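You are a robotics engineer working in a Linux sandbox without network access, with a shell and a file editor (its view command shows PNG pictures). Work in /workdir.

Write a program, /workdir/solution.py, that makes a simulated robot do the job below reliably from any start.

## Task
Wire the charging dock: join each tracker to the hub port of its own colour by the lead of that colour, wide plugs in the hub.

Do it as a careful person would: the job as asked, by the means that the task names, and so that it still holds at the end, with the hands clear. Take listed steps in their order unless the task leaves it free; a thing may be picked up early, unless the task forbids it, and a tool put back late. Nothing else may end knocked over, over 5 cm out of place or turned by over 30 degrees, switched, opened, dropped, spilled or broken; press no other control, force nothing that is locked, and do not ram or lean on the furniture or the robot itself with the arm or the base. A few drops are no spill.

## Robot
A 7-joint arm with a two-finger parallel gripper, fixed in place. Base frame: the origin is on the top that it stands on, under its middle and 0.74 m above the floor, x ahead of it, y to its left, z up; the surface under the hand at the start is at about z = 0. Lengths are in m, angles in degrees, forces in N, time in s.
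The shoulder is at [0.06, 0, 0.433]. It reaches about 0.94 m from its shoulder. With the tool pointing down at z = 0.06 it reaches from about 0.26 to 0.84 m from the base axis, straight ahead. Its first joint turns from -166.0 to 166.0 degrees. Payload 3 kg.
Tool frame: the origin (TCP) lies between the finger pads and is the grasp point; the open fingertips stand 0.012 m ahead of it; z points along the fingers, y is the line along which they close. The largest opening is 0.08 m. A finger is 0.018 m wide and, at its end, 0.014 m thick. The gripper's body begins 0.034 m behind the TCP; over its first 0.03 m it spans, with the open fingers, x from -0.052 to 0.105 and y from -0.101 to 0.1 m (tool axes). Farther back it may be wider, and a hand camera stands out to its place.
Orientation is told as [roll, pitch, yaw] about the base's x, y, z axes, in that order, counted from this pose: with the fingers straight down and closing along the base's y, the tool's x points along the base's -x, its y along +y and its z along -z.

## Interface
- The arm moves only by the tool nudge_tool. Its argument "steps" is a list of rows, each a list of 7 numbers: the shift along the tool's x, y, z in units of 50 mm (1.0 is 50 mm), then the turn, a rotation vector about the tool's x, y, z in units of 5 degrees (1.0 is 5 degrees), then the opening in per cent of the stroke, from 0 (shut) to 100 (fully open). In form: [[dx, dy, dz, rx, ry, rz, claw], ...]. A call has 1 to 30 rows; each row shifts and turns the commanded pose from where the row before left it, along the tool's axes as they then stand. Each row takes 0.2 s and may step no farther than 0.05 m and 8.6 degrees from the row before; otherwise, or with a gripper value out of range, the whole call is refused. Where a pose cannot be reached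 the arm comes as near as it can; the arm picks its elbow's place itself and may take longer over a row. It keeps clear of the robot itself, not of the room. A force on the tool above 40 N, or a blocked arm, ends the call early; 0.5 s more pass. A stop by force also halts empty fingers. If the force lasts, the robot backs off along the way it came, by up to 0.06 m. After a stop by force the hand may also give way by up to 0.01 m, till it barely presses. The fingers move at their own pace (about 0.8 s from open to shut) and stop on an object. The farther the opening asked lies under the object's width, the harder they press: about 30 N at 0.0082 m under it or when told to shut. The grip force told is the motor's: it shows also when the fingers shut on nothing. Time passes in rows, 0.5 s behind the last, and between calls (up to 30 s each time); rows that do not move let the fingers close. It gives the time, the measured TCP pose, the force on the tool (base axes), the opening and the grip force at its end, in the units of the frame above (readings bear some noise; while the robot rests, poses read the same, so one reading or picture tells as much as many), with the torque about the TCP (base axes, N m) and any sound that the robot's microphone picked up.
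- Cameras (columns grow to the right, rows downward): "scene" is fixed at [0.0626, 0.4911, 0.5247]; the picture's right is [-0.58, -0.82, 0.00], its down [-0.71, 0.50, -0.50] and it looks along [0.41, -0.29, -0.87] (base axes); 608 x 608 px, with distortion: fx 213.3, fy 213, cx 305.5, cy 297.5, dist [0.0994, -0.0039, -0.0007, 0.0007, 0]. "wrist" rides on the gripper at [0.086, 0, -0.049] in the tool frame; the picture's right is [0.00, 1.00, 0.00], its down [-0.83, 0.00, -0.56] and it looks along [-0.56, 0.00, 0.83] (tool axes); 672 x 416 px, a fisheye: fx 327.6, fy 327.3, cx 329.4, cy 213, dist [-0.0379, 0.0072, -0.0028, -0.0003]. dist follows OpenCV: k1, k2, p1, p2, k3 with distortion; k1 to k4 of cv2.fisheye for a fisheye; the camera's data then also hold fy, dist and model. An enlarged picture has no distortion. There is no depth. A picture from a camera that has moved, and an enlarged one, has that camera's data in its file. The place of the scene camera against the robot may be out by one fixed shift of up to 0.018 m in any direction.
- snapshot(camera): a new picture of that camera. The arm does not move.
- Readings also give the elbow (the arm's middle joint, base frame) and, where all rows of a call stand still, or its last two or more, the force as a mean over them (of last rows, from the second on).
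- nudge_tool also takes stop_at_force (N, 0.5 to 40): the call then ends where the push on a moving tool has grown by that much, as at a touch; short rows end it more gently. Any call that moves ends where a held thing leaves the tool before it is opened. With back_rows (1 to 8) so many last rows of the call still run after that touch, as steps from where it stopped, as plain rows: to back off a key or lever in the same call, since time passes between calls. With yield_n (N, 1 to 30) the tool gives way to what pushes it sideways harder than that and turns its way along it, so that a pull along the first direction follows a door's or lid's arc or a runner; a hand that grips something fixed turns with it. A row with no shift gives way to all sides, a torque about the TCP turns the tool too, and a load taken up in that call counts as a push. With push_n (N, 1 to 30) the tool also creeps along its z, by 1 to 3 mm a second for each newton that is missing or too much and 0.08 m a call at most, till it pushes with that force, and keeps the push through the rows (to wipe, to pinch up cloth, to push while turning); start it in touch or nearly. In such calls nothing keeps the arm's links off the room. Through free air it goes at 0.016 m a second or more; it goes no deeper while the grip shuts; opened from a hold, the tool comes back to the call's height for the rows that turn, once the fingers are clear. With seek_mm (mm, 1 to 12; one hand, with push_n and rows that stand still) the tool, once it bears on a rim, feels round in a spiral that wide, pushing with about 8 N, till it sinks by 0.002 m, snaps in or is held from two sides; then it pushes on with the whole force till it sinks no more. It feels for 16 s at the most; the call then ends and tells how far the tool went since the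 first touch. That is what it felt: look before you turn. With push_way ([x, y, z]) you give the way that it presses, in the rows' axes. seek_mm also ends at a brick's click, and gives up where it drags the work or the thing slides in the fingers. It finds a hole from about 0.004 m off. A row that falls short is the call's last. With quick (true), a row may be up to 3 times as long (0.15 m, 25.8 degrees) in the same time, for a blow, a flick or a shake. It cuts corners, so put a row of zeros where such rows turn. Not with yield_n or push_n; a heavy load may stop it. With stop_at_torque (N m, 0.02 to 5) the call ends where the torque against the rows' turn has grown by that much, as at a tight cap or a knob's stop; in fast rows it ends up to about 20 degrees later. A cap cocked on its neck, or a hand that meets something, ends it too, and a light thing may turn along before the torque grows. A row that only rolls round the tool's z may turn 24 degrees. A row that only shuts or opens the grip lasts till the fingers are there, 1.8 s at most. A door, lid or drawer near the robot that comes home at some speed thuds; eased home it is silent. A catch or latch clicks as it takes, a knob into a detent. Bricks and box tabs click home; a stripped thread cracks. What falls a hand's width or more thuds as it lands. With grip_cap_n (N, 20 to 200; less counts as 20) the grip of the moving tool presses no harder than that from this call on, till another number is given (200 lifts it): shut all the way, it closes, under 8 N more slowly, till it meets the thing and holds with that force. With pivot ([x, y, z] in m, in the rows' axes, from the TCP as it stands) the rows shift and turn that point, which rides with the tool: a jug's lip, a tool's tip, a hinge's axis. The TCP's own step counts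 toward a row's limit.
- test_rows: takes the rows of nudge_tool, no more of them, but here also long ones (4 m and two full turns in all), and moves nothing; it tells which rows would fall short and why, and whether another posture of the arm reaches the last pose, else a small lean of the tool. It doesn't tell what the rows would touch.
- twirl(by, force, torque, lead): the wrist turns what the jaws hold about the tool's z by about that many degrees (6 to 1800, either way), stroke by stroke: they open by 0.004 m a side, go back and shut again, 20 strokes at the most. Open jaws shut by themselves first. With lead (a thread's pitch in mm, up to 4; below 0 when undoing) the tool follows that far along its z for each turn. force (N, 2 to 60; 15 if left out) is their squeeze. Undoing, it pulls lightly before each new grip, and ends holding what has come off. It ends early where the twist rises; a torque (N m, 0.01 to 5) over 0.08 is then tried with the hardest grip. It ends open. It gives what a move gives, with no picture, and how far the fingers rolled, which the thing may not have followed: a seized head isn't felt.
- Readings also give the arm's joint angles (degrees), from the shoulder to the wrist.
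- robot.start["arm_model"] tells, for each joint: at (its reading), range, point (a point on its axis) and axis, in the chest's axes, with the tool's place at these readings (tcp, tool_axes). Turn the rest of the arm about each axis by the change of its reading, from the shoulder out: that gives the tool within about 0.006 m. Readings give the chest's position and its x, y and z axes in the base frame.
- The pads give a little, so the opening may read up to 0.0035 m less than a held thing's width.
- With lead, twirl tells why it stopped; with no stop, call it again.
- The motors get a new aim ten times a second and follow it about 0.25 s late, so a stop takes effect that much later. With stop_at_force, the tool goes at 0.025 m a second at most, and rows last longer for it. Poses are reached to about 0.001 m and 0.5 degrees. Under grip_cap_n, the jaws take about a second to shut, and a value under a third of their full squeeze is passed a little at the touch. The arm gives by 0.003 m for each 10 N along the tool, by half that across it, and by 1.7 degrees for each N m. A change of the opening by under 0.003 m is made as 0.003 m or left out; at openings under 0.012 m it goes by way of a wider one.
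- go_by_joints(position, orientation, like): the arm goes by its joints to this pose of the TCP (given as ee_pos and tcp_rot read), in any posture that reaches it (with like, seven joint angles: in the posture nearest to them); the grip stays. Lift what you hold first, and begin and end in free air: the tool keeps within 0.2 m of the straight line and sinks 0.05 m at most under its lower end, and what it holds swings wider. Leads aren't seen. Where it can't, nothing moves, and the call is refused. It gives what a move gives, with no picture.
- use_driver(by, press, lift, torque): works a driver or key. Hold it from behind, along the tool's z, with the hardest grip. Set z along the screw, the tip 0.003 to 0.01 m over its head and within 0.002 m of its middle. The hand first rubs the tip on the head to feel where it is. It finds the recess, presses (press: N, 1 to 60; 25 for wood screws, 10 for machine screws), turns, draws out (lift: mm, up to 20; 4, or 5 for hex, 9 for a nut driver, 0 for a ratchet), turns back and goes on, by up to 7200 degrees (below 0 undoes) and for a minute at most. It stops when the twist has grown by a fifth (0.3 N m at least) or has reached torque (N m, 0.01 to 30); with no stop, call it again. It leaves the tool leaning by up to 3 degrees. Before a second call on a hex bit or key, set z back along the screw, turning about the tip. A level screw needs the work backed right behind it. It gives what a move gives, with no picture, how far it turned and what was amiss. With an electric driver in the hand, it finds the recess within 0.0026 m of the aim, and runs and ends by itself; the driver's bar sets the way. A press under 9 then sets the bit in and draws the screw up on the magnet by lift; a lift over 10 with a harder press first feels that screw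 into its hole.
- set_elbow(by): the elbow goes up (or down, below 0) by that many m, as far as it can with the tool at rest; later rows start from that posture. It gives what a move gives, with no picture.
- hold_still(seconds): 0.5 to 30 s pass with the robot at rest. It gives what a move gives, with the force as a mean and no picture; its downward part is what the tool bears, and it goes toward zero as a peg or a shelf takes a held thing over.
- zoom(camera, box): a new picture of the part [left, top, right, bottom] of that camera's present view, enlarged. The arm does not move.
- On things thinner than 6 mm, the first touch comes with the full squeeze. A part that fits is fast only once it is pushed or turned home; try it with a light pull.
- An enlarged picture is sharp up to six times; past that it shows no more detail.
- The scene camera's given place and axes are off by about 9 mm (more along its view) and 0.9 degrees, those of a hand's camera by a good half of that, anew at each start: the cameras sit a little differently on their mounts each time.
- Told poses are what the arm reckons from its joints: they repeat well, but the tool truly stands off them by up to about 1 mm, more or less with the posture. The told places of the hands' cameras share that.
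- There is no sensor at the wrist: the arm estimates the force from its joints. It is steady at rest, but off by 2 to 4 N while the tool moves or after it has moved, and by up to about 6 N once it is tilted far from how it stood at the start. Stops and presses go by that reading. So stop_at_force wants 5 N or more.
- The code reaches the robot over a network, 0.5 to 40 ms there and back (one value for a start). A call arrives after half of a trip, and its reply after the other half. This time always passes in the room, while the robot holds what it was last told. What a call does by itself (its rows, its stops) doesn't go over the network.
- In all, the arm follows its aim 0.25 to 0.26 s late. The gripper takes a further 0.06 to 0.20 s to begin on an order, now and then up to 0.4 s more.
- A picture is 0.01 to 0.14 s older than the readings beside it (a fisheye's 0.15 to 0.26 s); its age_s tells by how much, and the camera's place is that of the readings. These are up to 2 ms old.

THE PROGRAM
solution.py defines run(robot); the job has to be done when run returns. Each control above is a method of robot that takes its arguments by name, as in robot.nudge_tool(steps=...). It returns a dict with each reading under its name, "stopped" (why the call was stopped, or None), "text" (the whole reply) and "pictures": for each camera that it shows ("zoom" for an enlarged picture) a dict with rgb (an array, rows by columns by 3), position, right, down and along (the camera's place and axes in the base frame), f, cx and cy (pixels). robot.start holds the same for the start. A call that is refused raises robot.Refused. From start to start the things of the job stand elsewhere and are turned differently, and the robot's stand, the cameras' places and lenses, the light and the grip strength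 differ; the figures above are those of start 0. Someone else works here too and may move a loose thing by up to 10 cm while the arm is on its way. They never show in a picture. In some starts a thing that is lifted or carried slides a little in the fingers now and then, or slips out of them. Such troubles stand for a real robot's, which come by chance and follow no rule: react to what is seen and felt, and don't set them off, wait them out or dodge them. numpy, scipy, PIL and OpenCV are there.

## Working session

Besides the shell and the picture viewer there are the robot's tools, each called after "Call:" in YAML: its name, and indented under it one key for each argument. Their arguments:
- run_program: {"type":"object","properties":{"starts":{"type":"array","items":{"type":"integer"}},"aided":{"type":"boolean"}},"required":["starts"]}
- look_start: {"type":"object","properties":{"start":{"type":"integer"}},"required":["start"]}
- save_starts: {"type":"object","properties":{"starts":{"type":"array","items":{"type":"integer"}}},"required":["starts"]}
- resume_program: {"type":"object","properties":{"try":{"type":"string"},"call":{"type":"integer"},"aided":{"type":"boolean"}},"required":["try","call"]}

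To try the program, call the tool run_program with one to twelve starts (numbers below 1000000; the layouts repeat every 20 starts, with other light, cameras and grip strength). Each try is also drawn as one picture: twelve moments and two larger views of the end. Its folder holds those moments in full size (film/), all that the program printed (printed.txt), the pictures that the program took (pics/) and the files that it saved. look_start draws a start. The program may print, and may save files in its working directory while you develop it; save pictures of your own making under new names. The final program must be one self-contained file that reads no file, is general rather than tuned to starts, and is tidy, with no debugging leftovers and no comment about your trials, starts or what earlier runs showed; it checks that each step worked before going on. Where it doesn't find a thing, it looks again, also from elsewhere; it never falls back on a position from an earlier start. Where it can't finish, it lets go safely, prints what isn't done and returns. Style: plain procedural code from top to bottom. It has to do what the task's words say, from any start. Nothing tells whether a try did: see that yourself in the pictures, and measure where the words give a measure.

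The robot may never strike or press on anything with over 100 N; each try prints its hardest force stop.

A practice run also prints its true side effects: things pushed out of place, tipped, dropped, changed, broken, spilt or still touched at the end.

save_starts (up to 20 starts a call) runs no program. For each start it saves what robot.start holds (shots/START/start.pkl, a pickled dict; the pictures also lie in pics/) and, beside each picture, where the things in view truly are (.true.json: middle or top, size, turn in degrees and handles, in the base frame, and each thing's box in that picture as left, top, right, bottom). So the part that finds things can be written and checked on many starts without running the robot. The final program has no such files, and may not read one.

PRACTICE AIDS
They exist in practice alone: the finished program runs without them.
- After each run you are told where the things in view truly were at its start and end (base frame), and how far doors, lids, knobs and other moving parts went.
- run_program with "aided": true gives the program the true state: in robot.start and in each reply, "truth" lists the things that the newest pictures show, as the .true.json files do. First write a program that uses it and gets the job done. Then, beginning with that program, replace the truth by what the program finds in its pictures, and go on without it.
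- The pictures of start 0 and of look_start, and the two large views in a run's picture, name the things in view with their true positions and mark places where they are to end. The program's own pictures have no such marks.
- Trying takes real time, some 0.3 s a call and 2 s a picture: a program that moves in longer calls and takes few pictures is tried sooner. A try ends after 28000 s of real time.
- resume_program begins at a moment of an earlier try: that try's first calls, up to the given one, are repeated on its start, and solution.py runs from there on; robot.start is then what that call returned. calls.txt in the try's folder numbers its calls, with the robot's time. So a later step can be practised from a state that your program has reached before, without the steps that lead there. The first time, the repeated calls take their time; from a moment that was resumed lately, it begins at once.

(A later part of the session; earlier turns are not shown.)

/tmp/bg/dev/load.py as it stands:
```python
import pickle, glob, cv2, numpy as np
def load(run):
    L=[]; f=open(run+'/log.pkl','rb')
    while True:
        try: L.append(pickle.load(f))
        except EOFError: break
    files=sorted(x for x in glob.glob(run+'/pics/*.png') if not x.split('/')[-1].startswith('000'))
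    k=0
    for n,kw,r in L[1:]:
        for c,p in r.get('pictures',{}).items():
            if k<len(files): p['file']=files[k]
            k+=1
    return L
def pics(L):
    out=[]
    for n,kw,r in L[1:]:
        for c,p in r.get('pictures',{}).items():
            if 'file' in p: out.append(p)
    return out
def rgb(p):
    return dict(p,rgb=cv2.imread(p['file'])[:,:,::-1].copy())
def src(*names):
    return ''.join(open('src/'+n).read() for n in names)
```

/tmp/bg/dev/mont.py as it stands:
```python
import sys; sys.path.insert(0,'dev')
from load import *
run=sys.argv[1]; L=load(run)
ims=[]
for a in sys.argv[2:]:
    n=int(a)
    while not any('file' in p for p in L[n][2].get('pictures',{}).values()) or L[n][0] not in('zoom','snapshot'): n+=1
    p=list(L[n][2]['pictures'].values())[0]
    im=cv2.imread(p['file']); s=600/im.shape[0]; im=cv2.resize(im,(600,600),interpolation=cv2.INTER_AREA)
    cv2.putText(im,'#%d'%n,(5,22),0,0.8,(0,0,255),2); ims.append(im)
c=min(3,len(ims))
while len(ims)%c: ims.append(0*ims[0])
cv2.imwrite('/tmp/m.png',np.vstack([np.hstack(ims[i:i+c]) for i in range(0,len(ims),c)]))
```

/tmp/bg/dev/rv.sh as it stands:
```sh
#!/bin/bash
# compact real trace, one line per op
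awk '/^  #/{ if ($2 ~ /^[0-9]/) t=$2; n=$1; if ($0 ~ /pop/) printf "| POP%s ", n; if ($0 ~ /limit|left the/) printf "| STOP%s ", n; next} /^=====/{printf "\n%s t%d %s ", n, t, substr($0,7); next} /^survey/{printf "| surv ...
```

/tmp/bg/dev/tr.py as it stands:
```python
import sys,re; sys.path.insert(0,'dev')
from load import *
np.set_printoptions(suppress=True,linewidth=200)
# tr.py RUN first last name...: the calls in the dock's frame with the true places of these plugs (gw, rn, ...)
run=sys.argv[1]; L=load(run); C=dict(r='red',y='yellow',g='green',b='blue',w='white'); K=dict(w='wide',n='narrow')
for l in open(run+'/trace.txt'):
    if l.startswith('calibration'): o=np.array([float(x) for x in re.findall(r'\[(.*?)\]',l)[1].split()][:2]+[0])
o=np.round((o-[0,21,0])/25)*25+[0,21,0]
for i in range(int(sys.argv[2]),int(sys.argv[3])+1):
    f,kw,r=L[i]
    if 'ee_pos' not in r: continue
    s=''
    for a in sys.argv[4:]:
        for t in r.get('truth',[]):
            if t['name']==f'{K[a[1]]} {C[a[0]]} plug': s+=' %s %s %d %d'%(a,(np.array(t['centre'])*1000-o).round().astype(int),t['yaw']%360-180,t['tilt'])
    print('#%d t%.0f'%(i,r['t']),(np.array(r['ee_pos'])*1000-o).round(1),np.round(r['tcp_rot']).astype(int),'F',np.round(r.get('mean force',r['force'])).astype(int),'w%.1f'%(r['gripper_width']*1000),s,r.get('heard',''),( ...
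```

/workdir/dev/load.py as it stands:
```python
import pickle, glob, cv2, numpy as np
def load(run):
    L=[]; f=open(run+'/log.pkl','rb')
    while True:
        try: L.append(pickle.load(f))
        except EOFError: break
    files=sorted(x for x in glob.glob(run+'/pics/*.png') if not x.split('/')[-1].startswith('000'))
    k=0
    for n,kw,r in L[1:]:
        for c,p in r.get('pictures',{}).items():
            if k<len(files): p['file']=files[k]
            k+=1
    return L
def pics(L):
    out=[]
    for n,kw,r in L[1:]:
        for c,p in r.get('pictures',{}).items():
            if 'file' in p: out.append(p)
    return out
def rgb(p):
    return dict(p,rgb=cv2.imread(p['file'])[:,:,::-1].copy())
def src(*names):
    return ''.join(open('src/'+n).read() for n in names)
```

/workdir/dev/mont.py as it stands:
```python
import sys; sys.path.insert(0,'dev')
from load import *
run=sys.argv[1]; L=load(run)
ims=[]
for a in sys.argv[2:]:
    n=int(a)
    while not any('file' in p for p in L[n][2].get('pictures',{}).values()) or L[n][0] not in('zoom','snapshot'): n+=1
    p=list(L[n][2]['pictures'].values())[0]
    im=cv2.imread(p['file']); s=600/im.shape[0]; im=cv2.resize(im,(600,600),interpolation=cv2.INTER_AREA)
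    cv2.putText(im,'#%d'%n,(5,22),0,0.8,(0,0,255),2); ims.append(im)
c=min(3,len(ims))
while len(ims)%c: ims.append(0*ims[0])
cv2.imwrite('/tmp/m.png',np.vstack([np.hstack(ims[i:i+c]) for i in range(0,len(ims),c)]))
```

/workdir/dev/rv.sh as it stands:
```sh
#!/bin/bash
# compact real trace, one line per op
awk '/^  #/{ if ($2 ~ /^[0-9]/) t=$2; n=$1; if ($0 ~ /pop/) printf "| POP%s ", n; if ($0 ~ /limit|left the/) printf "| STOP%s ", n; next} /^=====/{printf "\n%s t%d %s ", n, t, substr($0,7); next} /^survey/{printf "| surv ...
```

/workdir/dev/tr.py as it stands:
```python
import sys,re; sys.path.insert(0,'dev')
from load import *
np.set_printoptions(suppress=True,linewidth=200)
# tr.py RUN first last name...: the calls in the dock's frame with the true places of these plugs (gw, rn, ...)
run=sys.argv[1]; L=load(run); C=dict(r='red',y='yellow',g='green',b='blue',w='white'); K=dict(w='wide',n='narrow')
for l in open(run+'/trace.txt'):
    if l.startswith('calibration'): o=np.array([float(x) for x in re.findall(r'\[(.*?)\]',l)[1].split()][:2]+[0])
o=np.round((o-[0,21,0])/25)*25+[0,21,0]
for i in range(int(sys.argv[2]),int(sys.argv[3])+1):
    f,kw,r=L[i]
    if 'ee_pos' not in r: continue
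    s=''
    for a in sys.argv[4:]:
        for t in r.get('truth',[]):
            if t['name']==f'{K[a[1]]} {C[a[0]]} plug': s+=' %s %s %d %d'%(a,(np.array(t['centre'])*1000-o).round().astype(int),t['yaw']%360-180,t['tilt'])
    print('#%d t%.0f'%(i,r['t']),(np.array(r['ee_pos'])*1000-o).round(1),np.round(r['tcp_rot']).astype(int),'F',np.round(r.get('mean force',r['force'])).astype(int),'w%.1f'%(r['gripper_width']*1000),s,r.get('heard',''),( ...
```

```bash
cd /workdir; for s in 73 79; do echo "== $s"; dev/rv.sh runs/018_start$s 520 | tail -n +2; done
```

```text
== 73
#22 t30 yellow wide 0.9 [23.9 138.2] -24 0.38 | grip body at 0 tilt 14 open 22 price 0.00 | in hand wide 0.88 [-0.4 0.1 -0. -1.4 0.] 0.88 [-0.4 0.9 -0.9 -3.8 1.] | seek snap -1.8 [0.0002, -0.0062, 0.001] | seat yellow wide 0.61 [-0.4 -0.9 0. 5.2 0.] 
#38 t55 yellow narrow 0.86 [-78.8 151.1] -53 -0.37 | grip body at 0 tilt 14 open 18 price 0.00 | in hand narrow 0.83 [-1. -0.3 0. -13.3 0.] 0.8 [-1. -2.6 1.5 -15.1 -80.8] | seek snap -1.0 [-0.0004, -0.0059, 0.0004] | seat yellow narrow 0.57 [-0.4 -0.1 -0. 1.5 0.] 
#52 t85 green narrow 0.97 [13.9 40.6] 12 -0.41 | grip cord at -32 tilt 7 open 12 out [-13. 59.] price 3.85 | put down [-35. 145.] -17 
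#65 t107 green narrow 0.97 [-35.1 143.7] -13 -0.38 | grip body at 0 tilt 25 open 18 price 0.05 | in hand narrow 0.72 [-0.9 1.5 0. -9.8 0.] 0.9 [-1. -0.7 2.4 -12.7 -62.9] | seek snap -3.1 [-0.0004, -0.0057, 0.0018] | seat green narrow 0.76 [-0.1 -2.7 0. -22.7 0.] 
#82 t141 green wide 0.7 [41.2 85.5] 84 0.15 | grip body at 0 tilt 14 roll -8 open 22 run-in 20 price 1.44 | take failed -0.6 0.0167 
#91 t158 green wide 0.85 [38.2 88.2] 90 0.37 | grip body at 0 tilt 7 roll -8 open 22 run-in 21 price 2.48 | in hand wide 0.53 [-0.5 7.2 -0. -4.3 0.] 0.84 [-0.5 7.8 2.4 7.2 -265.5] | put down [-50. 145.] 52 
#107 t187 green wide 0.95 [-66.7 134.1] -10 0.33 | grip body at 0 tilt 14 open 22 price 0.13 | in hand wide 0.86 [-0.6 1.1 0. 2. 0.] 0.87 [-0.6 2.5 -1.4 0.5 -28.1] | seek snap -0.9 [-0.0004, -0.0069, -0.0004] | seat green wide 0.91 [-0.4 -1.9 0. 8.1 0.] | survey 
#127 t224 red wide 0.97 [132.8 150.4] 17 0.33 | grip collar at -23 tilt 7 open 12 run-in -2 price 0.50 | in hand wide 0.9 [-0. -0.3 -0. 29. 0.] 0.91 [0. 0.8 -1.3 27.3 -12.6] | in hand narrow 0.62 [-1.3 -0.3 -0. -34.2 0.] 0.67 [-1.2 -4.5 5.2 -7.3 106.2] | seek snap -1.5 [0.0, -0.0072, 0.0023] | seat red wide 0.69 [0. -1.1 0. -31.6 0.] 
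#143 t252 red narrow 0.79 [88.2 126.2] 19 -0.24 | grip collar at -24 tilt 7 turn 8 open 15 run-in -2 out [-16. 45.] price 1.98 | take failed 0.9 0.0 
#152 t264 red narrow 0.85 [88.9 126.4] 77 -0.36 | grip collar at -23 tilt 7 open 12 run-in -2 out [-39. 9.] price 2.56 | in hand narrow 0.9 [-0.6 -0.7 -0. 2.2 0.] 0.9 [-0.6 -1.4 0.8 1.8 2.] | seek 3.4 [-0.0004, -0.0006, 0.0022] | in hand narrow 0.9 [0.2 -2.3 -0. 15.5 0.] 0.93 [0.2 -1.6 -0.6 14.9 -72.3] | press False True 0.0049 [0.3, 32.6, -3.4] | put down [-140. 170.] -17 
#177 t318 red narrow 0.59 [-139.2 170.6] -14 -0.09 | grip body at 0 tilt 25 open 18 run-in 11 price 1.12 | in hand narrow 0.52 [-0.6 10.1 -0. -23.3 0.] 0.6 [-0.8 8.3 4.3 10.4 -75.7] | taut 1 None [-1.6, 0.9, -1.2] | put down [207. 187.] 122 
#194 t353 red narrow 0.79 [200.6 179.7] 121 True -0.54 | grip any at 10 tilt 7 open 15 price 3.26 | taut 4 stopped in row 26: the force on the tool changed by as much as was asked; the commanded pose now lies on the row's line, as far along as the tool got [-2.2, 0.6, -2.1] | put down [225. 153.] 114 
#207 t382 red narrow 0.78 [226.7 152.7] 110 True -0.25 | grip any at 0 tilt 7 open 15 price 3.49 | taut 4 stopped in row 26: the force on the tool changed by as much as was asked; the commanded pose now lies on the row's line, as far along as the tool got [-2.5, -0.3, -1.4] | put down [207. 187.] 122 
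#220 t410 blue wide 0.76 [-100.2 92.4] 10 0.09 | grip collar at -23 tilt 7 open 12 run-in -2 out [-9. 49.] price 2.60 | STOP#228 | survey 
#238 t438 blue wide 0.83 [-110.5 102.7] -3 0.32 | grip body at 0 tilt 14 open 22 out [1. 16.] price 0.00 | in hand wide 0.66 [-0.9 6.5 0. -17.7 0.] 0.76 [-0.8 2.5 3.9 0.4 64.9] | seek snap 0.5 [0.0, -0.0061, 0.0004] | seat blue wide 0.79 [-0.6 -1.3 0. 9.1 0.] 
#254 t467 blue narrow 0.92 [-158.2 77.1] -58 -0.34 | grip body at 0 tilt 14 roll 8 open 18 price 0.24 | in hand narrow 0.82 [-1.1 1.2 -0. -10.2 0.] 0.86 [-1.1 -0.1 0.1 -14.1 -159.] | seek snap -1.5 [-0.0005, -0.0057, 0.0007] | seat blue narrow 0.64 [-0.7 -1.8 0. -21.7 0.] 
#270 t500 white narrow 0.9 [-265.6 131.7] -24 -0.4 | grip collar at -23 tilt 7 open 12 run-in -2 price 0.50 | in hand wide 0.92 [-1.9 -1.5 0. -40.8 0.] 0.93 [-1.6 1. -2.6 -28.5 -104.6] | in hand narrow 1.07 [-0.3 -0.5 0. 32.6 0.] 1.05 [-0.3 -1.9 1.1 34.2 -14.5] | seek snap -1.9 [-0.0008, -0.0062, 0.0013] | seat white narrow 0.96 [0. -1.5 0. -6.7 0.] 
#285 t524 white wide 0.95 [-247.2 105.7] -89 0.44 | grip collar at -23 tilt 7 open 22 run-in 36 out [52. 1.] price 2.78 | take failed 0.4 0.0148 
#294 t542 white wide 0.92 [-249.4 106.7] -91 0.43 | grip any at 0 tilt 7 open 22 price 3.07 | put down [-80. 170.] 17 
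#305 t563 white wide 0.77 [-90.7 171.] -2 0.14 | grip collar at -23 tilt 7 open 22 run-in 36 price 2.35 | take failed 2.7 0.0167 
#316 t580 white wide 0.73 [-118.1 199.7] -26 True -0.29 | grip any at 10 tilt 7 open 15 price 3.86 | taut 6 stopped in row 26: the force on the tool changed by as much as was asked; the commanded pose now lies on the row's line, as far along as the tool got [-2.1, -0.6, -1.8] | put down [108. 199.] 118 
#329 t608 white wide 0.78 [90.1 187.4] 123 0.18 | grip collar at -23 tilt 7 open 12 run-in -2 out [-22. -14.] price 2.26 | in hand wide 0.84 [-0.1 1.6 -0. 22.4 0.] 0.96 [-0.7 -0.7 3.2 27.5 -5.3] | seek 1.8 [-0.0016, -0.0076, -0.0025] | seat white wide 0.94 [-1.1 0. 0. 21.7 0.] | seat white wide 0.92 [-0.9 -0.6 -0. 20. 0.] 
#347 t654 red narrow 0.79 [212.2 189.8] 107 True -0.18 | grip any at 10 tilt 7 open 15 price 3.41 | taut 4 stopped in row 25: the force on the tool changed by as much as was asked; the commanded pose now lies on the row's line, as far along as the tool got [-3.7, 0.4, -0.9] | put down [225. 153.] 114 
#360 t681 red narrow 0.78 [231.4 156.1] 103 True -0.17 | grip any at 10 tilt 7 open 15 price 3.28 | taut 2 stopped in row 25: the force on the tool changed by as much as was asked; the commanded pose now lies on the row's line, as far along as the tool got [-3.4, -0.4, -1.4] | put down [207. 187.] 122 | Not done: these plugs are not in their ports: narrow red 

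== 79
#22 t30 yellow wide 0.88 [30.1 154.7] 10 0.49 | grip body at 0 tilt 14 open 22 run-in 20 price 0.54 | in hand wide 0.86 [-0.1 2. 0. 1.8 0.] 0.88 [-0. 0.6 1.7 2.1 1.6] | seek snap 0.3 [-0.0009, -0.0071, 0.0003] | seat yellow wide 0.68 [-0.6 -2.2 0. 9.6 0.] 
#37 t59 yellow narrow 0.87 [-60.2 129.6] -51 -0.26 | grip body at 0 tilt 14 open 18 price 0.00 | in hand narrow 0.69 [0.3 1.1 0. -3.2 0.] 0.85 [0.4 -2.7 2.5 -7.2 -141.] | seek snap -2.6 [-0.0004, -0.0055, 0.0014] | seat yellow narrow 0.57 [-0.3 -0.5 0. 30.4 0.] 
#51 t85 green narrow 0.77 [25.4 60.9] 20 -0.22 | grip body at 0 tilt 25 open 18 run-in 11 price 0.82 | in hand narrow 0.9 [0.4 1.8 0. -9.7 0.] 0.92 [0.5 0.3 2.6 -9.9 2.9] | seek snap -1.5 [0.0005, -0.006, 0.0009] | seat green narrow 0.75 [0.4 -2.7 0. -5.8 0.] 
#69 t120 green wide 0.9 [37.5 60.9] 71 0.35 | grip body at 0 tilt 14 roll -11 open 22 price 0.33 | in hand wide 0.51 [-0.1 3.3 0. -8.1 0.] 0.96 [0.1 0.6 8.3 -20. -502.2] | seek snap -0.3 [0.0, -0.0059, 0.0013] | seat green wide 0.9 [-0.2 -1.5 0. 8.1 0.] 
#85 t152 blue wide 0.8 [-111. 94.5] 15 0.28 | grip cord at -44 tilt 7 turn -4 open 12 out [-14. 58.] price 4.03 | put down [-65. 170.] 17 
#98 t174 blue wide 0.94 [-64.8 169.3] 16 0.47 | grip body at 0 tilt 14 open 22 price 0.00 | in hand wide 0.87 [0.2 1.3 0. 5.1 0.] 0.88 [0.2 1. 0.3 7.2 13.1] | seek snap -0.6 [-0.0002, -0.007, 0.0011] | seat blue wide 0.79 [0.3 -1.4 0. 7. 0.] 
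#113 t200 blue narrow 0.91 [-168.4 79.3] -59 -0.45 | grip body at 0 tilt 14 roll 8 open 18 price 0.24 | in hand narrow 0.88 [0.2 1.3 0. -7.4 0.] 0.87 [0.4 -0.8 2.4 -4.6 6.] | seek snap -1.0 [-0.0003, -0.006, 0.0018] | seat blue narrow 0.63 [0.2 -1.7 -0. 0. 0.] 
#127 t228 red narrow 0.92 [148.1 112.6] 34 -0.47 | grip body at 0 tilt 14 open 18 price 0.06 | in hand narrow 0.85 [0.3 0.1 0. 7. 0.] 0.85 [0.5 -3. 3.3 7.3 7.7] | seek snap -0.3 [0.0007, -0.006, 0.0009] | seat red narrow 0.66 [-0. -1.4 0. 3. 0.] 
#141 t254 red wide 0.95 [198.8 141.7] 52 0.51 | grip collar at -23 tilt 7 open 12 run-in -2 price 0.50 | in hand wide 0.91 [0.6 1. -0. 27.5 0.] 0.9 [0.6 0.7 0.3 24.9 -2.5] | seek snap -0.7 [0.0004, -0.0056, 0.0008] | seat red wide 0.73 [0.4 -1.8 0. -16.4 0.] 
#158 t284 white wide 0.8 [-220.9 125.5] 30 0.44 | grip collar at -23 tilt 7 open 12 run-in -2 out [-4. 7.] price 0.50 | in hand wide 1.03 [-0.3 1.7 -0. -17.8 0.] 0.99 [-0.2 -0.3 0.6 -21.4 -112.3] | in hand narrow 0.84 [1.7 1.3 -0. 2.9 0.] 0.86 [1.7 -1.4 1.1 -3.4 -231.4] | seek snap -0.0 [-0.0003, -0.0067, 0.0015] | seat white wide 0.97 [0.3 -1.3 0. 4.9 0.] 
#177 t314 white narrow 0.79 [-196.7 92.7] -66 -0.31 | grip collar at -23 tilt 7 open 12 run-in -2 out [22. 10.] price 0.50 | in hand narrow 0.94 [0.4 1.1 -0. 21.9 0.] 0.95 [0.5 -1.2 2.6 8.6 55.] | seek 5.9 [0.0013, 0.0, -0.0007] | in hand narrow 0.96 [0.2 -1.9 0. -21.6 0.] 1.04 [0. -3. 0.5 -17.7 -195.9] | press False True 0.0047 [-3.0, 36.5, -4.2] | put down [-185. 60.] -34 
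#201 t367 white narrow 0.87 [-184.8 58.4] -39 -0.27 | grip body at 0 tilt 25 roll 4 open 18 price 0.17 | in hand narrow 1.02 [0.3 0.7 -0. 1.4 0.] 1.03 [0.4 0.4 -0.5 -14.1 -149.9] | seek 4.0 [-0.0006, -0.0017, -0.0038] | in hand narrow 0.94 [-0.1 0.6 0. -9.4 0.] 0.88 [-0.1 -2.2 3.5 3. -110.7] | seek 3.2 [0.0005, -0.0034, -0.0019] | press True True 0.004 [-0.7, 32.3, 0.5] | seat white narrow 0.99 [0.5 -1.5 0. -4.3 0.] | seat green narrow 0.74 [-0.3 -2.2 0. -11.3 0.] | seat white narrow 0.86 [0.4 -1.6 0. 19.2 0.] | se
```

```bash
cd /workdir; python3 dev/mont.py runs/018_start73 177 185 194 207 316 347; python3 dev/tr.py runs/018_start73 168 195 rn | cut -c1-170
```

```text
#168 t306 [117.3  46.   41.4] [ 1 17 90] F [ 0 33 -3] w4.9  rn [117  21  36] 0 96  
#169 t307 [117.6  46.   41.3] [ 2 18 90] F [-1  0  0] w4.9  rn [117  21  36] 0 96  
#170 t308 [118.5  82.5  90.6] [ 1 16 89] F [ 0 -1 -2] w4.9  rn [118  58  85] 0 94  
#172 t311 [-132.1  194.4   58. ] [ 0  7 73] F [0 1 0] w4.9  rn [-139  172   48] -16 85  
#173 t314 [-132.1  194.    16.7] [ 0  7 72] F [0 0 1] w4.9  rn [-139  171    7] -16 86  row 9: the force on the tool changed by as much a
#174 t315 [-131.9  194.2   16.5] [ 0  7 72] F [0 0 2] w12.2  rn [-140  173    7] -14 88  
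#175 t317 [-131.4  195.7   90.2] [ 0  7 72] F [ 0  0 -2] w11.8  rn [-138  173    7] -15 87  
#176 t318 [-132.7  235.9  122.3] [ 0 32 90] F [ 0 -2  0] w11.8  rn [-138  173    7] -15 87  
#179 t323 [-140.5  165.    57.4] [ 0 25 76] F [0 0 1] w17.9  rn [-138  173    7] -15 87  
#180 t325 [-141.1  163.6   15. ] [ 0 25 76] F [0 0 0] w17.9  rn [-138  173    7] -15 87  
#181 t327 [-138.6  173.9   14.9] [ 0 25 76] F [-1 -1  0] w17.9  rn [-135  181    7] -14 87  
#182 t328 [-138.6  173.9   15. ] [ 0 25 76] F [-1  0  0] w11.4  rn [-137  181    6] -14 84  
#184 t334 [116.9  57.2  91.6] [ 0 25 90] F [-1 -3  0] w11.4  rn [117  65  83] 0 84  
#187 t338 [177.7 168.1  90.9] [   0   25 -148] F [ 0  2 -1] w11.4  rn [172 165  82] 121 84  
#188 t344 [262.9 219.9  91.6] [   0   25 -148] F [-2  1 -1] w11.4  rn [257 217  83] 121 84  
#189 t345 [203.4 183.3  58.7] [   0   25 -148] F [0 2 0] w11.4  rn [198 180  50] 121 84  
#190 t347 [203.5 183.7  15.4] [   0   25 -148] F [0 1 0] w11.4  rn [198 180   7] 121 84  
#191 t348 [203.6 183.7  15.4] [   0   25 -148] F [1 2 0] w15.6  rn [200 180   8] 102 85  
#192 t350 [202.  182.6  90.8] [   0   25 -148] F [ 0  2 -1] w15.6  rn [200 178   7] 51 87  
#193 t354 [186.2 219.1 123.7] [ 0 32 90] F [0 0 1] w15.6  rn [200 178   7] 51 87  
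```

View /tmp/m.png

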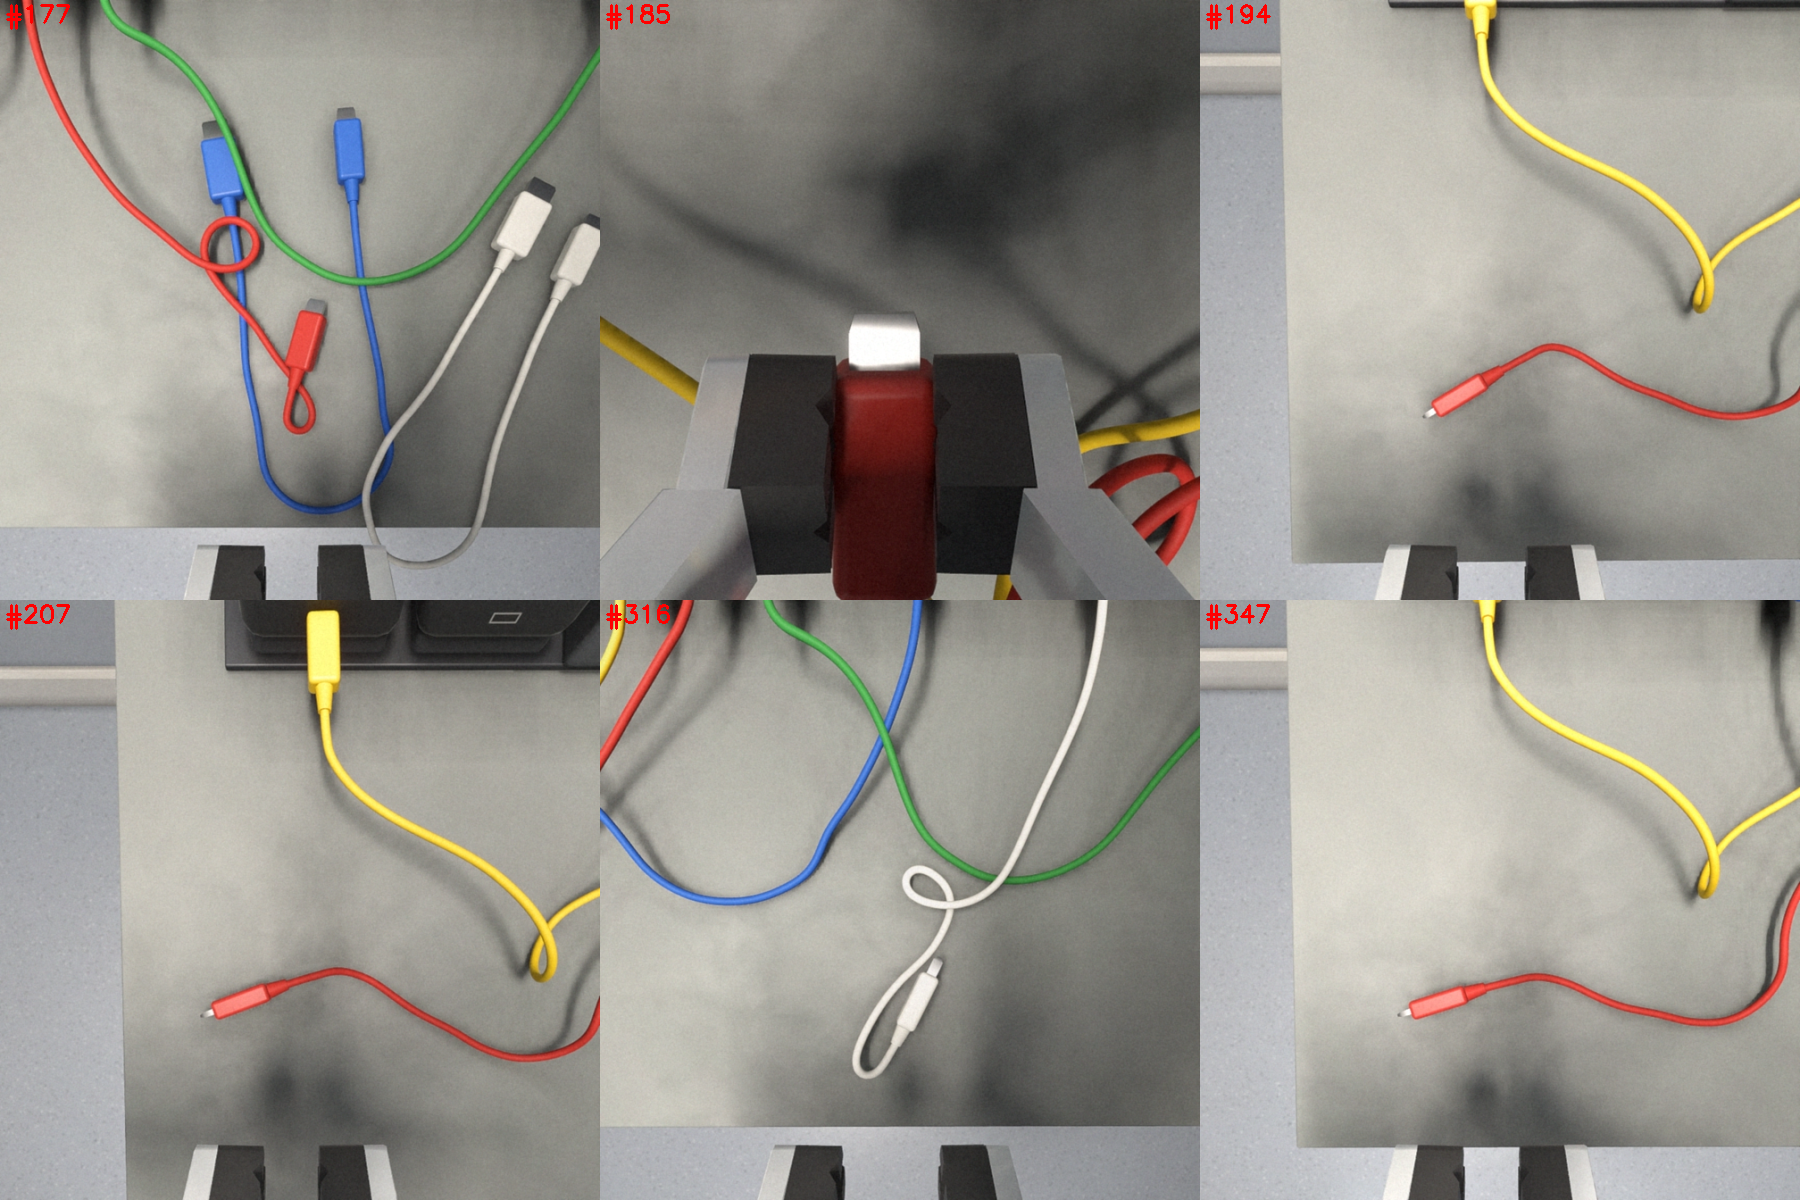

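```bash
cd /workdir; cat dev/ins.py dev/inhand.py dev/x0.py dev/x2.py; python3 dev/tr.py runs/018_start73 154 169 rn | cut -c1-170; python3 dev/tr.py runs/018_start79 180 222 wn | cut -c1-170
```

```text
import sys,re; sys.path.insert(0,'dev')
from load import *
np.set_printoptions(suppress=True,linewidth=200)
U={'wide':dict(green=-58,red=-29,yellow=0,white=29,blue=58),'narrow':dict(green=-262,white=-190,blue=-118,red=118,yellow=190)}
only=sys.argv[1]
for run in sys.argv[2:]:
    L=load(run); n=0; names={}; name=None
    for l in open(run+'/trace.txt'):
        m=re.match(r'\s+#(\d+)',l)
        if m: n=int(m[1]); names[n]=name
        if l.startswith('====='): w=l.split(); name=(w[2],w[1])
        if l.startswith('calibration'): o=np.array([float(x) for x in re.findall(r'\[(.*?)\]',l)[1].split()][:2]+[0])
    o=np.round((o-[0,21,0])/25)*25+[0,21,0]
    for n,(f,kw,r) in enumerate(L):
        if 'seek_mm' in kw:
            snap='snap' in str(r.get('heard'))
            if only=='bad' and snap or only=='good' and not snap: continue
            k,c=names[n]; p=o+[U[k][c],0,34]; print(run[-7:],k,c)
            for i in range(n-1,n+(1 if snap else 4)):
                r=L[i][2]
                if 'ee_pos' not in r: continue
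                t=[t for t in r.get('truth',[]) if t['name']==f'{k} {c} plug']
                print('  #%d t%.1f'%(i,r['t']),(np.array(r['ee_pos'])*1000-p).round(1),r['tcp_rot'],'F',r.get('mean force',r['force']),'w',r['gripper_width'],*( [(np.array(t[0]['centre'])*1000-p).round().astype(int),t[0]['yaw'],t[0]['tilt']] if t else []),r.get('heard',''),(r['stopped'] or '')[:60])
import sys,re; sys.path.insert(0,'dev')
from load import *
for run in sys.argv[1:]:
    L=load(run); n=0
    for l in open(run+'/trace.txt'):
        m=re.match(r'\s+#(\d+)',l)
        if m: n=int(m[1])
        if l.startswith('====='): w=l.split(); name=f'{w[2]} {w[1]} plug'; kind=w[2]
        if l.startswith('grip'): g=l[6:30]
        if l.startswith('in hand '+kind if 'kind' in dir() else 'zzz'):
            t=[t for t in L[n][2].get('truth',[]) if t['name']==name]; r=L[n-1][2]
            if t: t=t[0]; print(run[-2:],n,name[:-5],g,re.sub(r'\s+',' ',l[8+len(kind):-1]),'| true',(np.array(t['centre'])*1000-np.array(r['ee_pos'])*1000).round(1),t['tilt'],t['yaw'],t['foot_top_z'])

PORTS={('green','wide'):-0.058,('red','wide'):-0.029,('yellow','wide'):0,('white','wide'):0.029,('blue','wide'):0.058,('green','narrow'):-0.262,('white','narrow'):-0.19,('blue','narrow'):-0.118,('red','narrow'):0.118,('yellow','narrow'):0.19}
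CAL={44:([3.8,-4.22,4.14,6.03,7.5,8.66,5.54],[376.12,272.18,0.55,0.29]),50:([-0.68,-5.41,-9.57,-2.37,1.08,-4.97,13.06],[374.65,271.62,0.43,1.57])}
def setup(robot,n,loose):
    m,p=(np.array(a)/1000 for a in CAL[n])
    arm={"robot":robot,"mount":m,"opening":robot.start["gripper_width"],"origin":np.zeros(3),"frame":np.eye(3),"popped":False}
    note(arm,robot.start); work_from(arm,p[:3],spin(UP*p[3])); ports=PORTS
    bench={"ports":ports,"seated":set(ports)-set(loose),"proud":set(),"limits":dict.fromkeys(ports,0.018),"plugs":[],"tries":dict.fromkeys(ports,0),
             "reseated":dict.fromkeys(ports,0),"missed":{port:[] for port in ports},"map":{c:np.zeros(MAP_SHAPE,np.float32) for c in COLOURS},"curl":1}
    return arm,bench
def true(arm,port,label=''):
    t=arm["robot"].truth[f"{port[1]} {port[0]} plug"]; c=(np.array(t['centre'])-arm['origin'])@arm['frame']
    print(label,'true',(c*1000).round(),t['yaw'],t['tilt'],t['foot_top_z'],'tcp',(arm['pos']*1000).round(1),'w',arm['width'],arm['reply']['force']); return c,t['foot_top_z'][1]
def see(arm,bench,port):
    c,top=true(arm,port); plug={"colour":port[0],"kind":port[1],"pose":np.r_[c,WAY_YAW,0]}
    plug,view,evidence=inspect(arm,bench,plug)
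    print("=====",round(plug["score"],2),(plug["pose"][:2]*1000).round(1),round((np.degrees(plug["pose"][3])+270)%360-180),plug["on edge"],round(plug["wideness"],2))
    return plug,view,evidence,top
def roll_over(arm,plug,port,sign):
    way=heading(plug["pose"][3]); side=np.cross(UP,way)*sign; axes=tool_axes(way,2)
    c,_=true(arm,port)
    come_down(arm,above(c-0.002*way-0.007*side,0.005),axes,0.0); true(arm,port,'down')
    move(arm,leg(arm['aim']+0.014*side,step=0.001),push_n=6); arm['aim']=arm['pos']; true(arm,port,'half')
    move(arm,leg(arm['aim']+0.014*side,step=0.001),push_n=6); arm['aim']=arm['pos']; true(arm,port,'rolled')
    look(arm,260,(330,290))
    fly(arm,leg(arm['aim']+0.02*UP,step=0.004),leg(above(arm['aim']))); true(arm,port,'lifted')
def grab(arm,plug,port,place=0.0,tilt=7):
    way=heading(plug["pose"][3]); axes=tool_axes(way,tilt)
    come_down(arm,above(plug["pose"][:3]+place*way,0.001),axes,0.024); move(arm,leg(opening=0)); true(arm,port,'held')
def run(robot):
    port=('green','wide'); arm,bench=setup(robot,44,[port,('red','wide'),('red','narrow')])
    plug,view,evidence,top=see(arm,bench,port)
    grab(arm,plug,port)
    root=np.array([-0.262,0.06,0.0]); way=unit(np.array([0.08,0.2,0])-root); axes=tool_axes(way,7)
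    fly(arm,leg(above(arm['aim'],0.04),step=0.02),leg(above(root+0.22*way,0.04),axes,step=0.02)); true(arm,port,'out')
    move(arm,leg(above(root+0.37*way,0.04),step=0.004),stop_at_force=6); true(arm,port,'taut')
    print(arm['reply']['stopped'])
    fly(arm,leg(arm['aim']-0.01*way))
    come_down(arm,above(arm['aim'],0.001),axes); true(arm,port,'down')
    let_go(arm); true(arm,port,'free')
    see(arm,bench,port)
    look_down(arm,bench,-0.12,0.12,0.27,400)
#154 t270 [ 62.4 131.4  57.2] [  0   7 167] F [0 0 2] w12.2  rn [ 89 126   5] 77 90  
#155 t272 [ 62.9 131.8  13.9] [  0   7 167] F [0 1 0] w12.2  rn [ 89 126   5] 77 90  
#156 t273 [ 65.3 131.3  14. ] [  0   7 167] F [0 1 0] w12.2  rn [ 89 126   5] 77 90  
#157 t274 [ 65.3 131.3  13.9] [  0   7 166] F [-1  1  0] w4.9  rn [ 89 126   5] 75 90  
#158 t276 [ 26.6 140.7  26. ] [  0   7 166] F [-1  0 -1] w4.6  rn [ 50 135  17] 76 90  
#160 t280 [118.5  79.   90.6] [ 0  7 90] F [-1  0  0] w4.6  rn [119  55  81] 0 90  
#162 t282 [118.5  47.5  41.8] [ 0  9 90] F [0 0 0] w4.6  rn [119  23  33] 0 92  
#163 t300 [118.   43.5  44.5] [-1  9 90] F [-1  8  0] w4.6  rn [118  19  35] 0 87  
#164 t301 [119.   77.2  88.4] [ 1 10 90] F [-1  0 -1] w4.6  rn [119  52  79] 1 87  
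#166 t303 [118.4  49.1  38. ] [ 2 16 89] F [ 0  1 -1] w4.6  rn [118  23  33] -1 99  
#167 t304 [117.8  47.2  39.7] [ 2 16 89] F [ 0  2 -2] w4.6  rn [118  21  35] -1 99  
#168 t306 [117.3  46.   41.4] [ 1 17 90] F [ 0 33 -3] w4.9  rn [117  21  36] 0 96  
#169 t307 [117.6  46.   41.3] [ 2 18 90] F [-1  0  0] w4.9  rn [117  21  36] 0 96  
#180 t323 [-172.4  104.9   13.3] [ 0  7 24] F [-1  0  2] w11.8  wn [-196   93    5] -66 90  
#181 t324 [-173.6  103.9   13.6] [ 0  7 24] F [0 2 0] w11.8  wn [-196   93    5] -66 90  
#182 t324 [-173.9  103.8   13.6] [ 0  7 24] F [-1  1  0] w4.7  wn [-195   94    5] -64 90  
#183 t327 [-152.2  113.6   25.7] [ 0  7 24] F [-1  1 -1] w4.7  wn [-173  104   17] -64 90  
#184 t330 [-190.5   81.1   90.4] [ 0  7 90] F [ 1  2 -2] w4.3  wn [-190   57   82] -1 90  
#186 t332 [-190.3   47.7   41.3] [ 0  9 89] F [0 0 0] w4.5  wn [-191   23   33] -2 92  
#187 t349 [-188.9   45.5   40.9] [ 1  9 89] F [ 1  9 -1] w4.7  wn [-190   20   33] -2 92  
#188 t350 [-189.7   76.1   89.9] [-1  9 88] F [ 1  2 -2] w4.7  wn [-190   50   81] -2 88  
#190 t353 [-190.3   49.8   34.4] [-2 23 89] F [ 0  2 -1] w4.7  wn [-190   23   32] -3 102  
#191 t354 [-189.7   48.    34.3] [-2 23 89] F [-1  6 -2] w4.7  wn [-190   21   32] -3 101  
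#192 t355 [-189.4   46.4   36.7] [-2 24 89] F [-3 36 -4] w4.7  wn [-190   19   33] -2 95  
#193 t356 [-189.3   46.4   37.1] [-2 24 89] F [-4  4 -3] w4.7  wn [-190   19   33] -2 94  
#194 t358 [-189.3   82.5   91.1] [-1 23 89] F [ 0  1 -3] w4.7  wn [-190   55   87] -2 96  
#196 t360 [-170.6   82.    56.5] [ 0  7 56] F [0 1 0] w4.7  wn [-185   61   45] -34 80  
#197 t363 [-170.6   81.1   14.9] [ 0  7 56] F [2 2 3] w4.7  wn [-185   60    6] -35 88  
#198 t364 [-170.6   81.3   13.2] [ 0  7 56] F [0 2 1] w11.8  wn [-184   59    5] -39 88  
#199 t365 [-170.    81.8   90.6] [ 0  7 56] F [ 0  2 -2] w11.8  wn [-184   59    5] -39 88  
#200 t367 [-171.1  140.3  131.2] [ 0 23 90] F [ 0  2 -2] w11.8  wn [-184   59    5] -39 88  
#203 t373 [-181.9   62.7   57.6] [-4 25 49] F [ 1  1 -1] w18.7  wn [-184   59    5] -39 88  
#204 t375 [-182.5   63.2   16.4] [-4 25 50] F [-2  2 -2] w18.7  wn [-184   59    5] -39 88  
#205 t376 [-182.5   63.2   16.4] [-4 25 50] F [-2  1 -2] w11.5  wn [-184   59    5] -39 89  
#206 t378 [-190.5   60.5   90.4] [ 0 25 89] F [-1  1 -2] w11.5  wn [-190   57   79] -1 89  
#208 t380 [-190.    27.3   45.2] [ 0 27 90] F [-2  2 -2] w11.5  wn [-190   23   32] 0 93  
#209 t398 [-190.3   23.3   41.9] [-2 27 89] F [ 0  9 -2] w11.5  wn [-190   19   30] 0 100  
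#210 t399 [-191.4   56.7   88.3] [ 0 27 89] F [ 0  1 -2] w11.5  wn [-191   52   77] -1 100  
#212 t401 [-190.5   25.9   44.1] [ 0 29 90] F [ 0  3 -2] w11.5  wn [-190   21   33] 0 103  
#213 t410 [-189.9   22.3   42.4] [ 0 27 90] F [ 0 11 -1] w11.5  wn [-190   18   31] 0 99  row 3: it sank and bears again, or is held from t
#214 t411 [-189.9   22.3   42.4] [ 0 27 90] F [ 1  1 -2] w15.5  wn [-190   18   31] -1 97  
#215 t414 [-189.    43.3   38.4] [ 0  5 90] F [ 1  2 -1] w4.5  wn [-189   18   31] -1 97  
#216 t415 [-189.8   40.2   40. ] [ 0  6 90] F [-1 32  0] w4.0  wn [-190   15   33] 0 95 snap 
#217 t416 [-189.9   40.2   40.1] [ 0  6 90] F [ 1  2 -1] w4.0  wn [-190   15   33] 0 95  
#218 t417 [-189.9   40.2   40.1] [ 0  6 90] F [ 1  1 -1] w12.0  wn [-190   15   33] 0 95  
#219 t419 [-189.2   41.7   90.8] [ 0  6 90] F [0 2 1] w12.0  wn [-190   15   33] 0 94  
#220 t420 [-189.8  121.9  132.7] [ 0 22 90] F [ 0  2 -2] w12.0  wn [-190   15   33] 0 94  
#222 t422 [-231.8   96.8  142.3] [ 0 22 90] F [ 1  1 -1] w12.0  wn [-190   15   33] 0 94  
```

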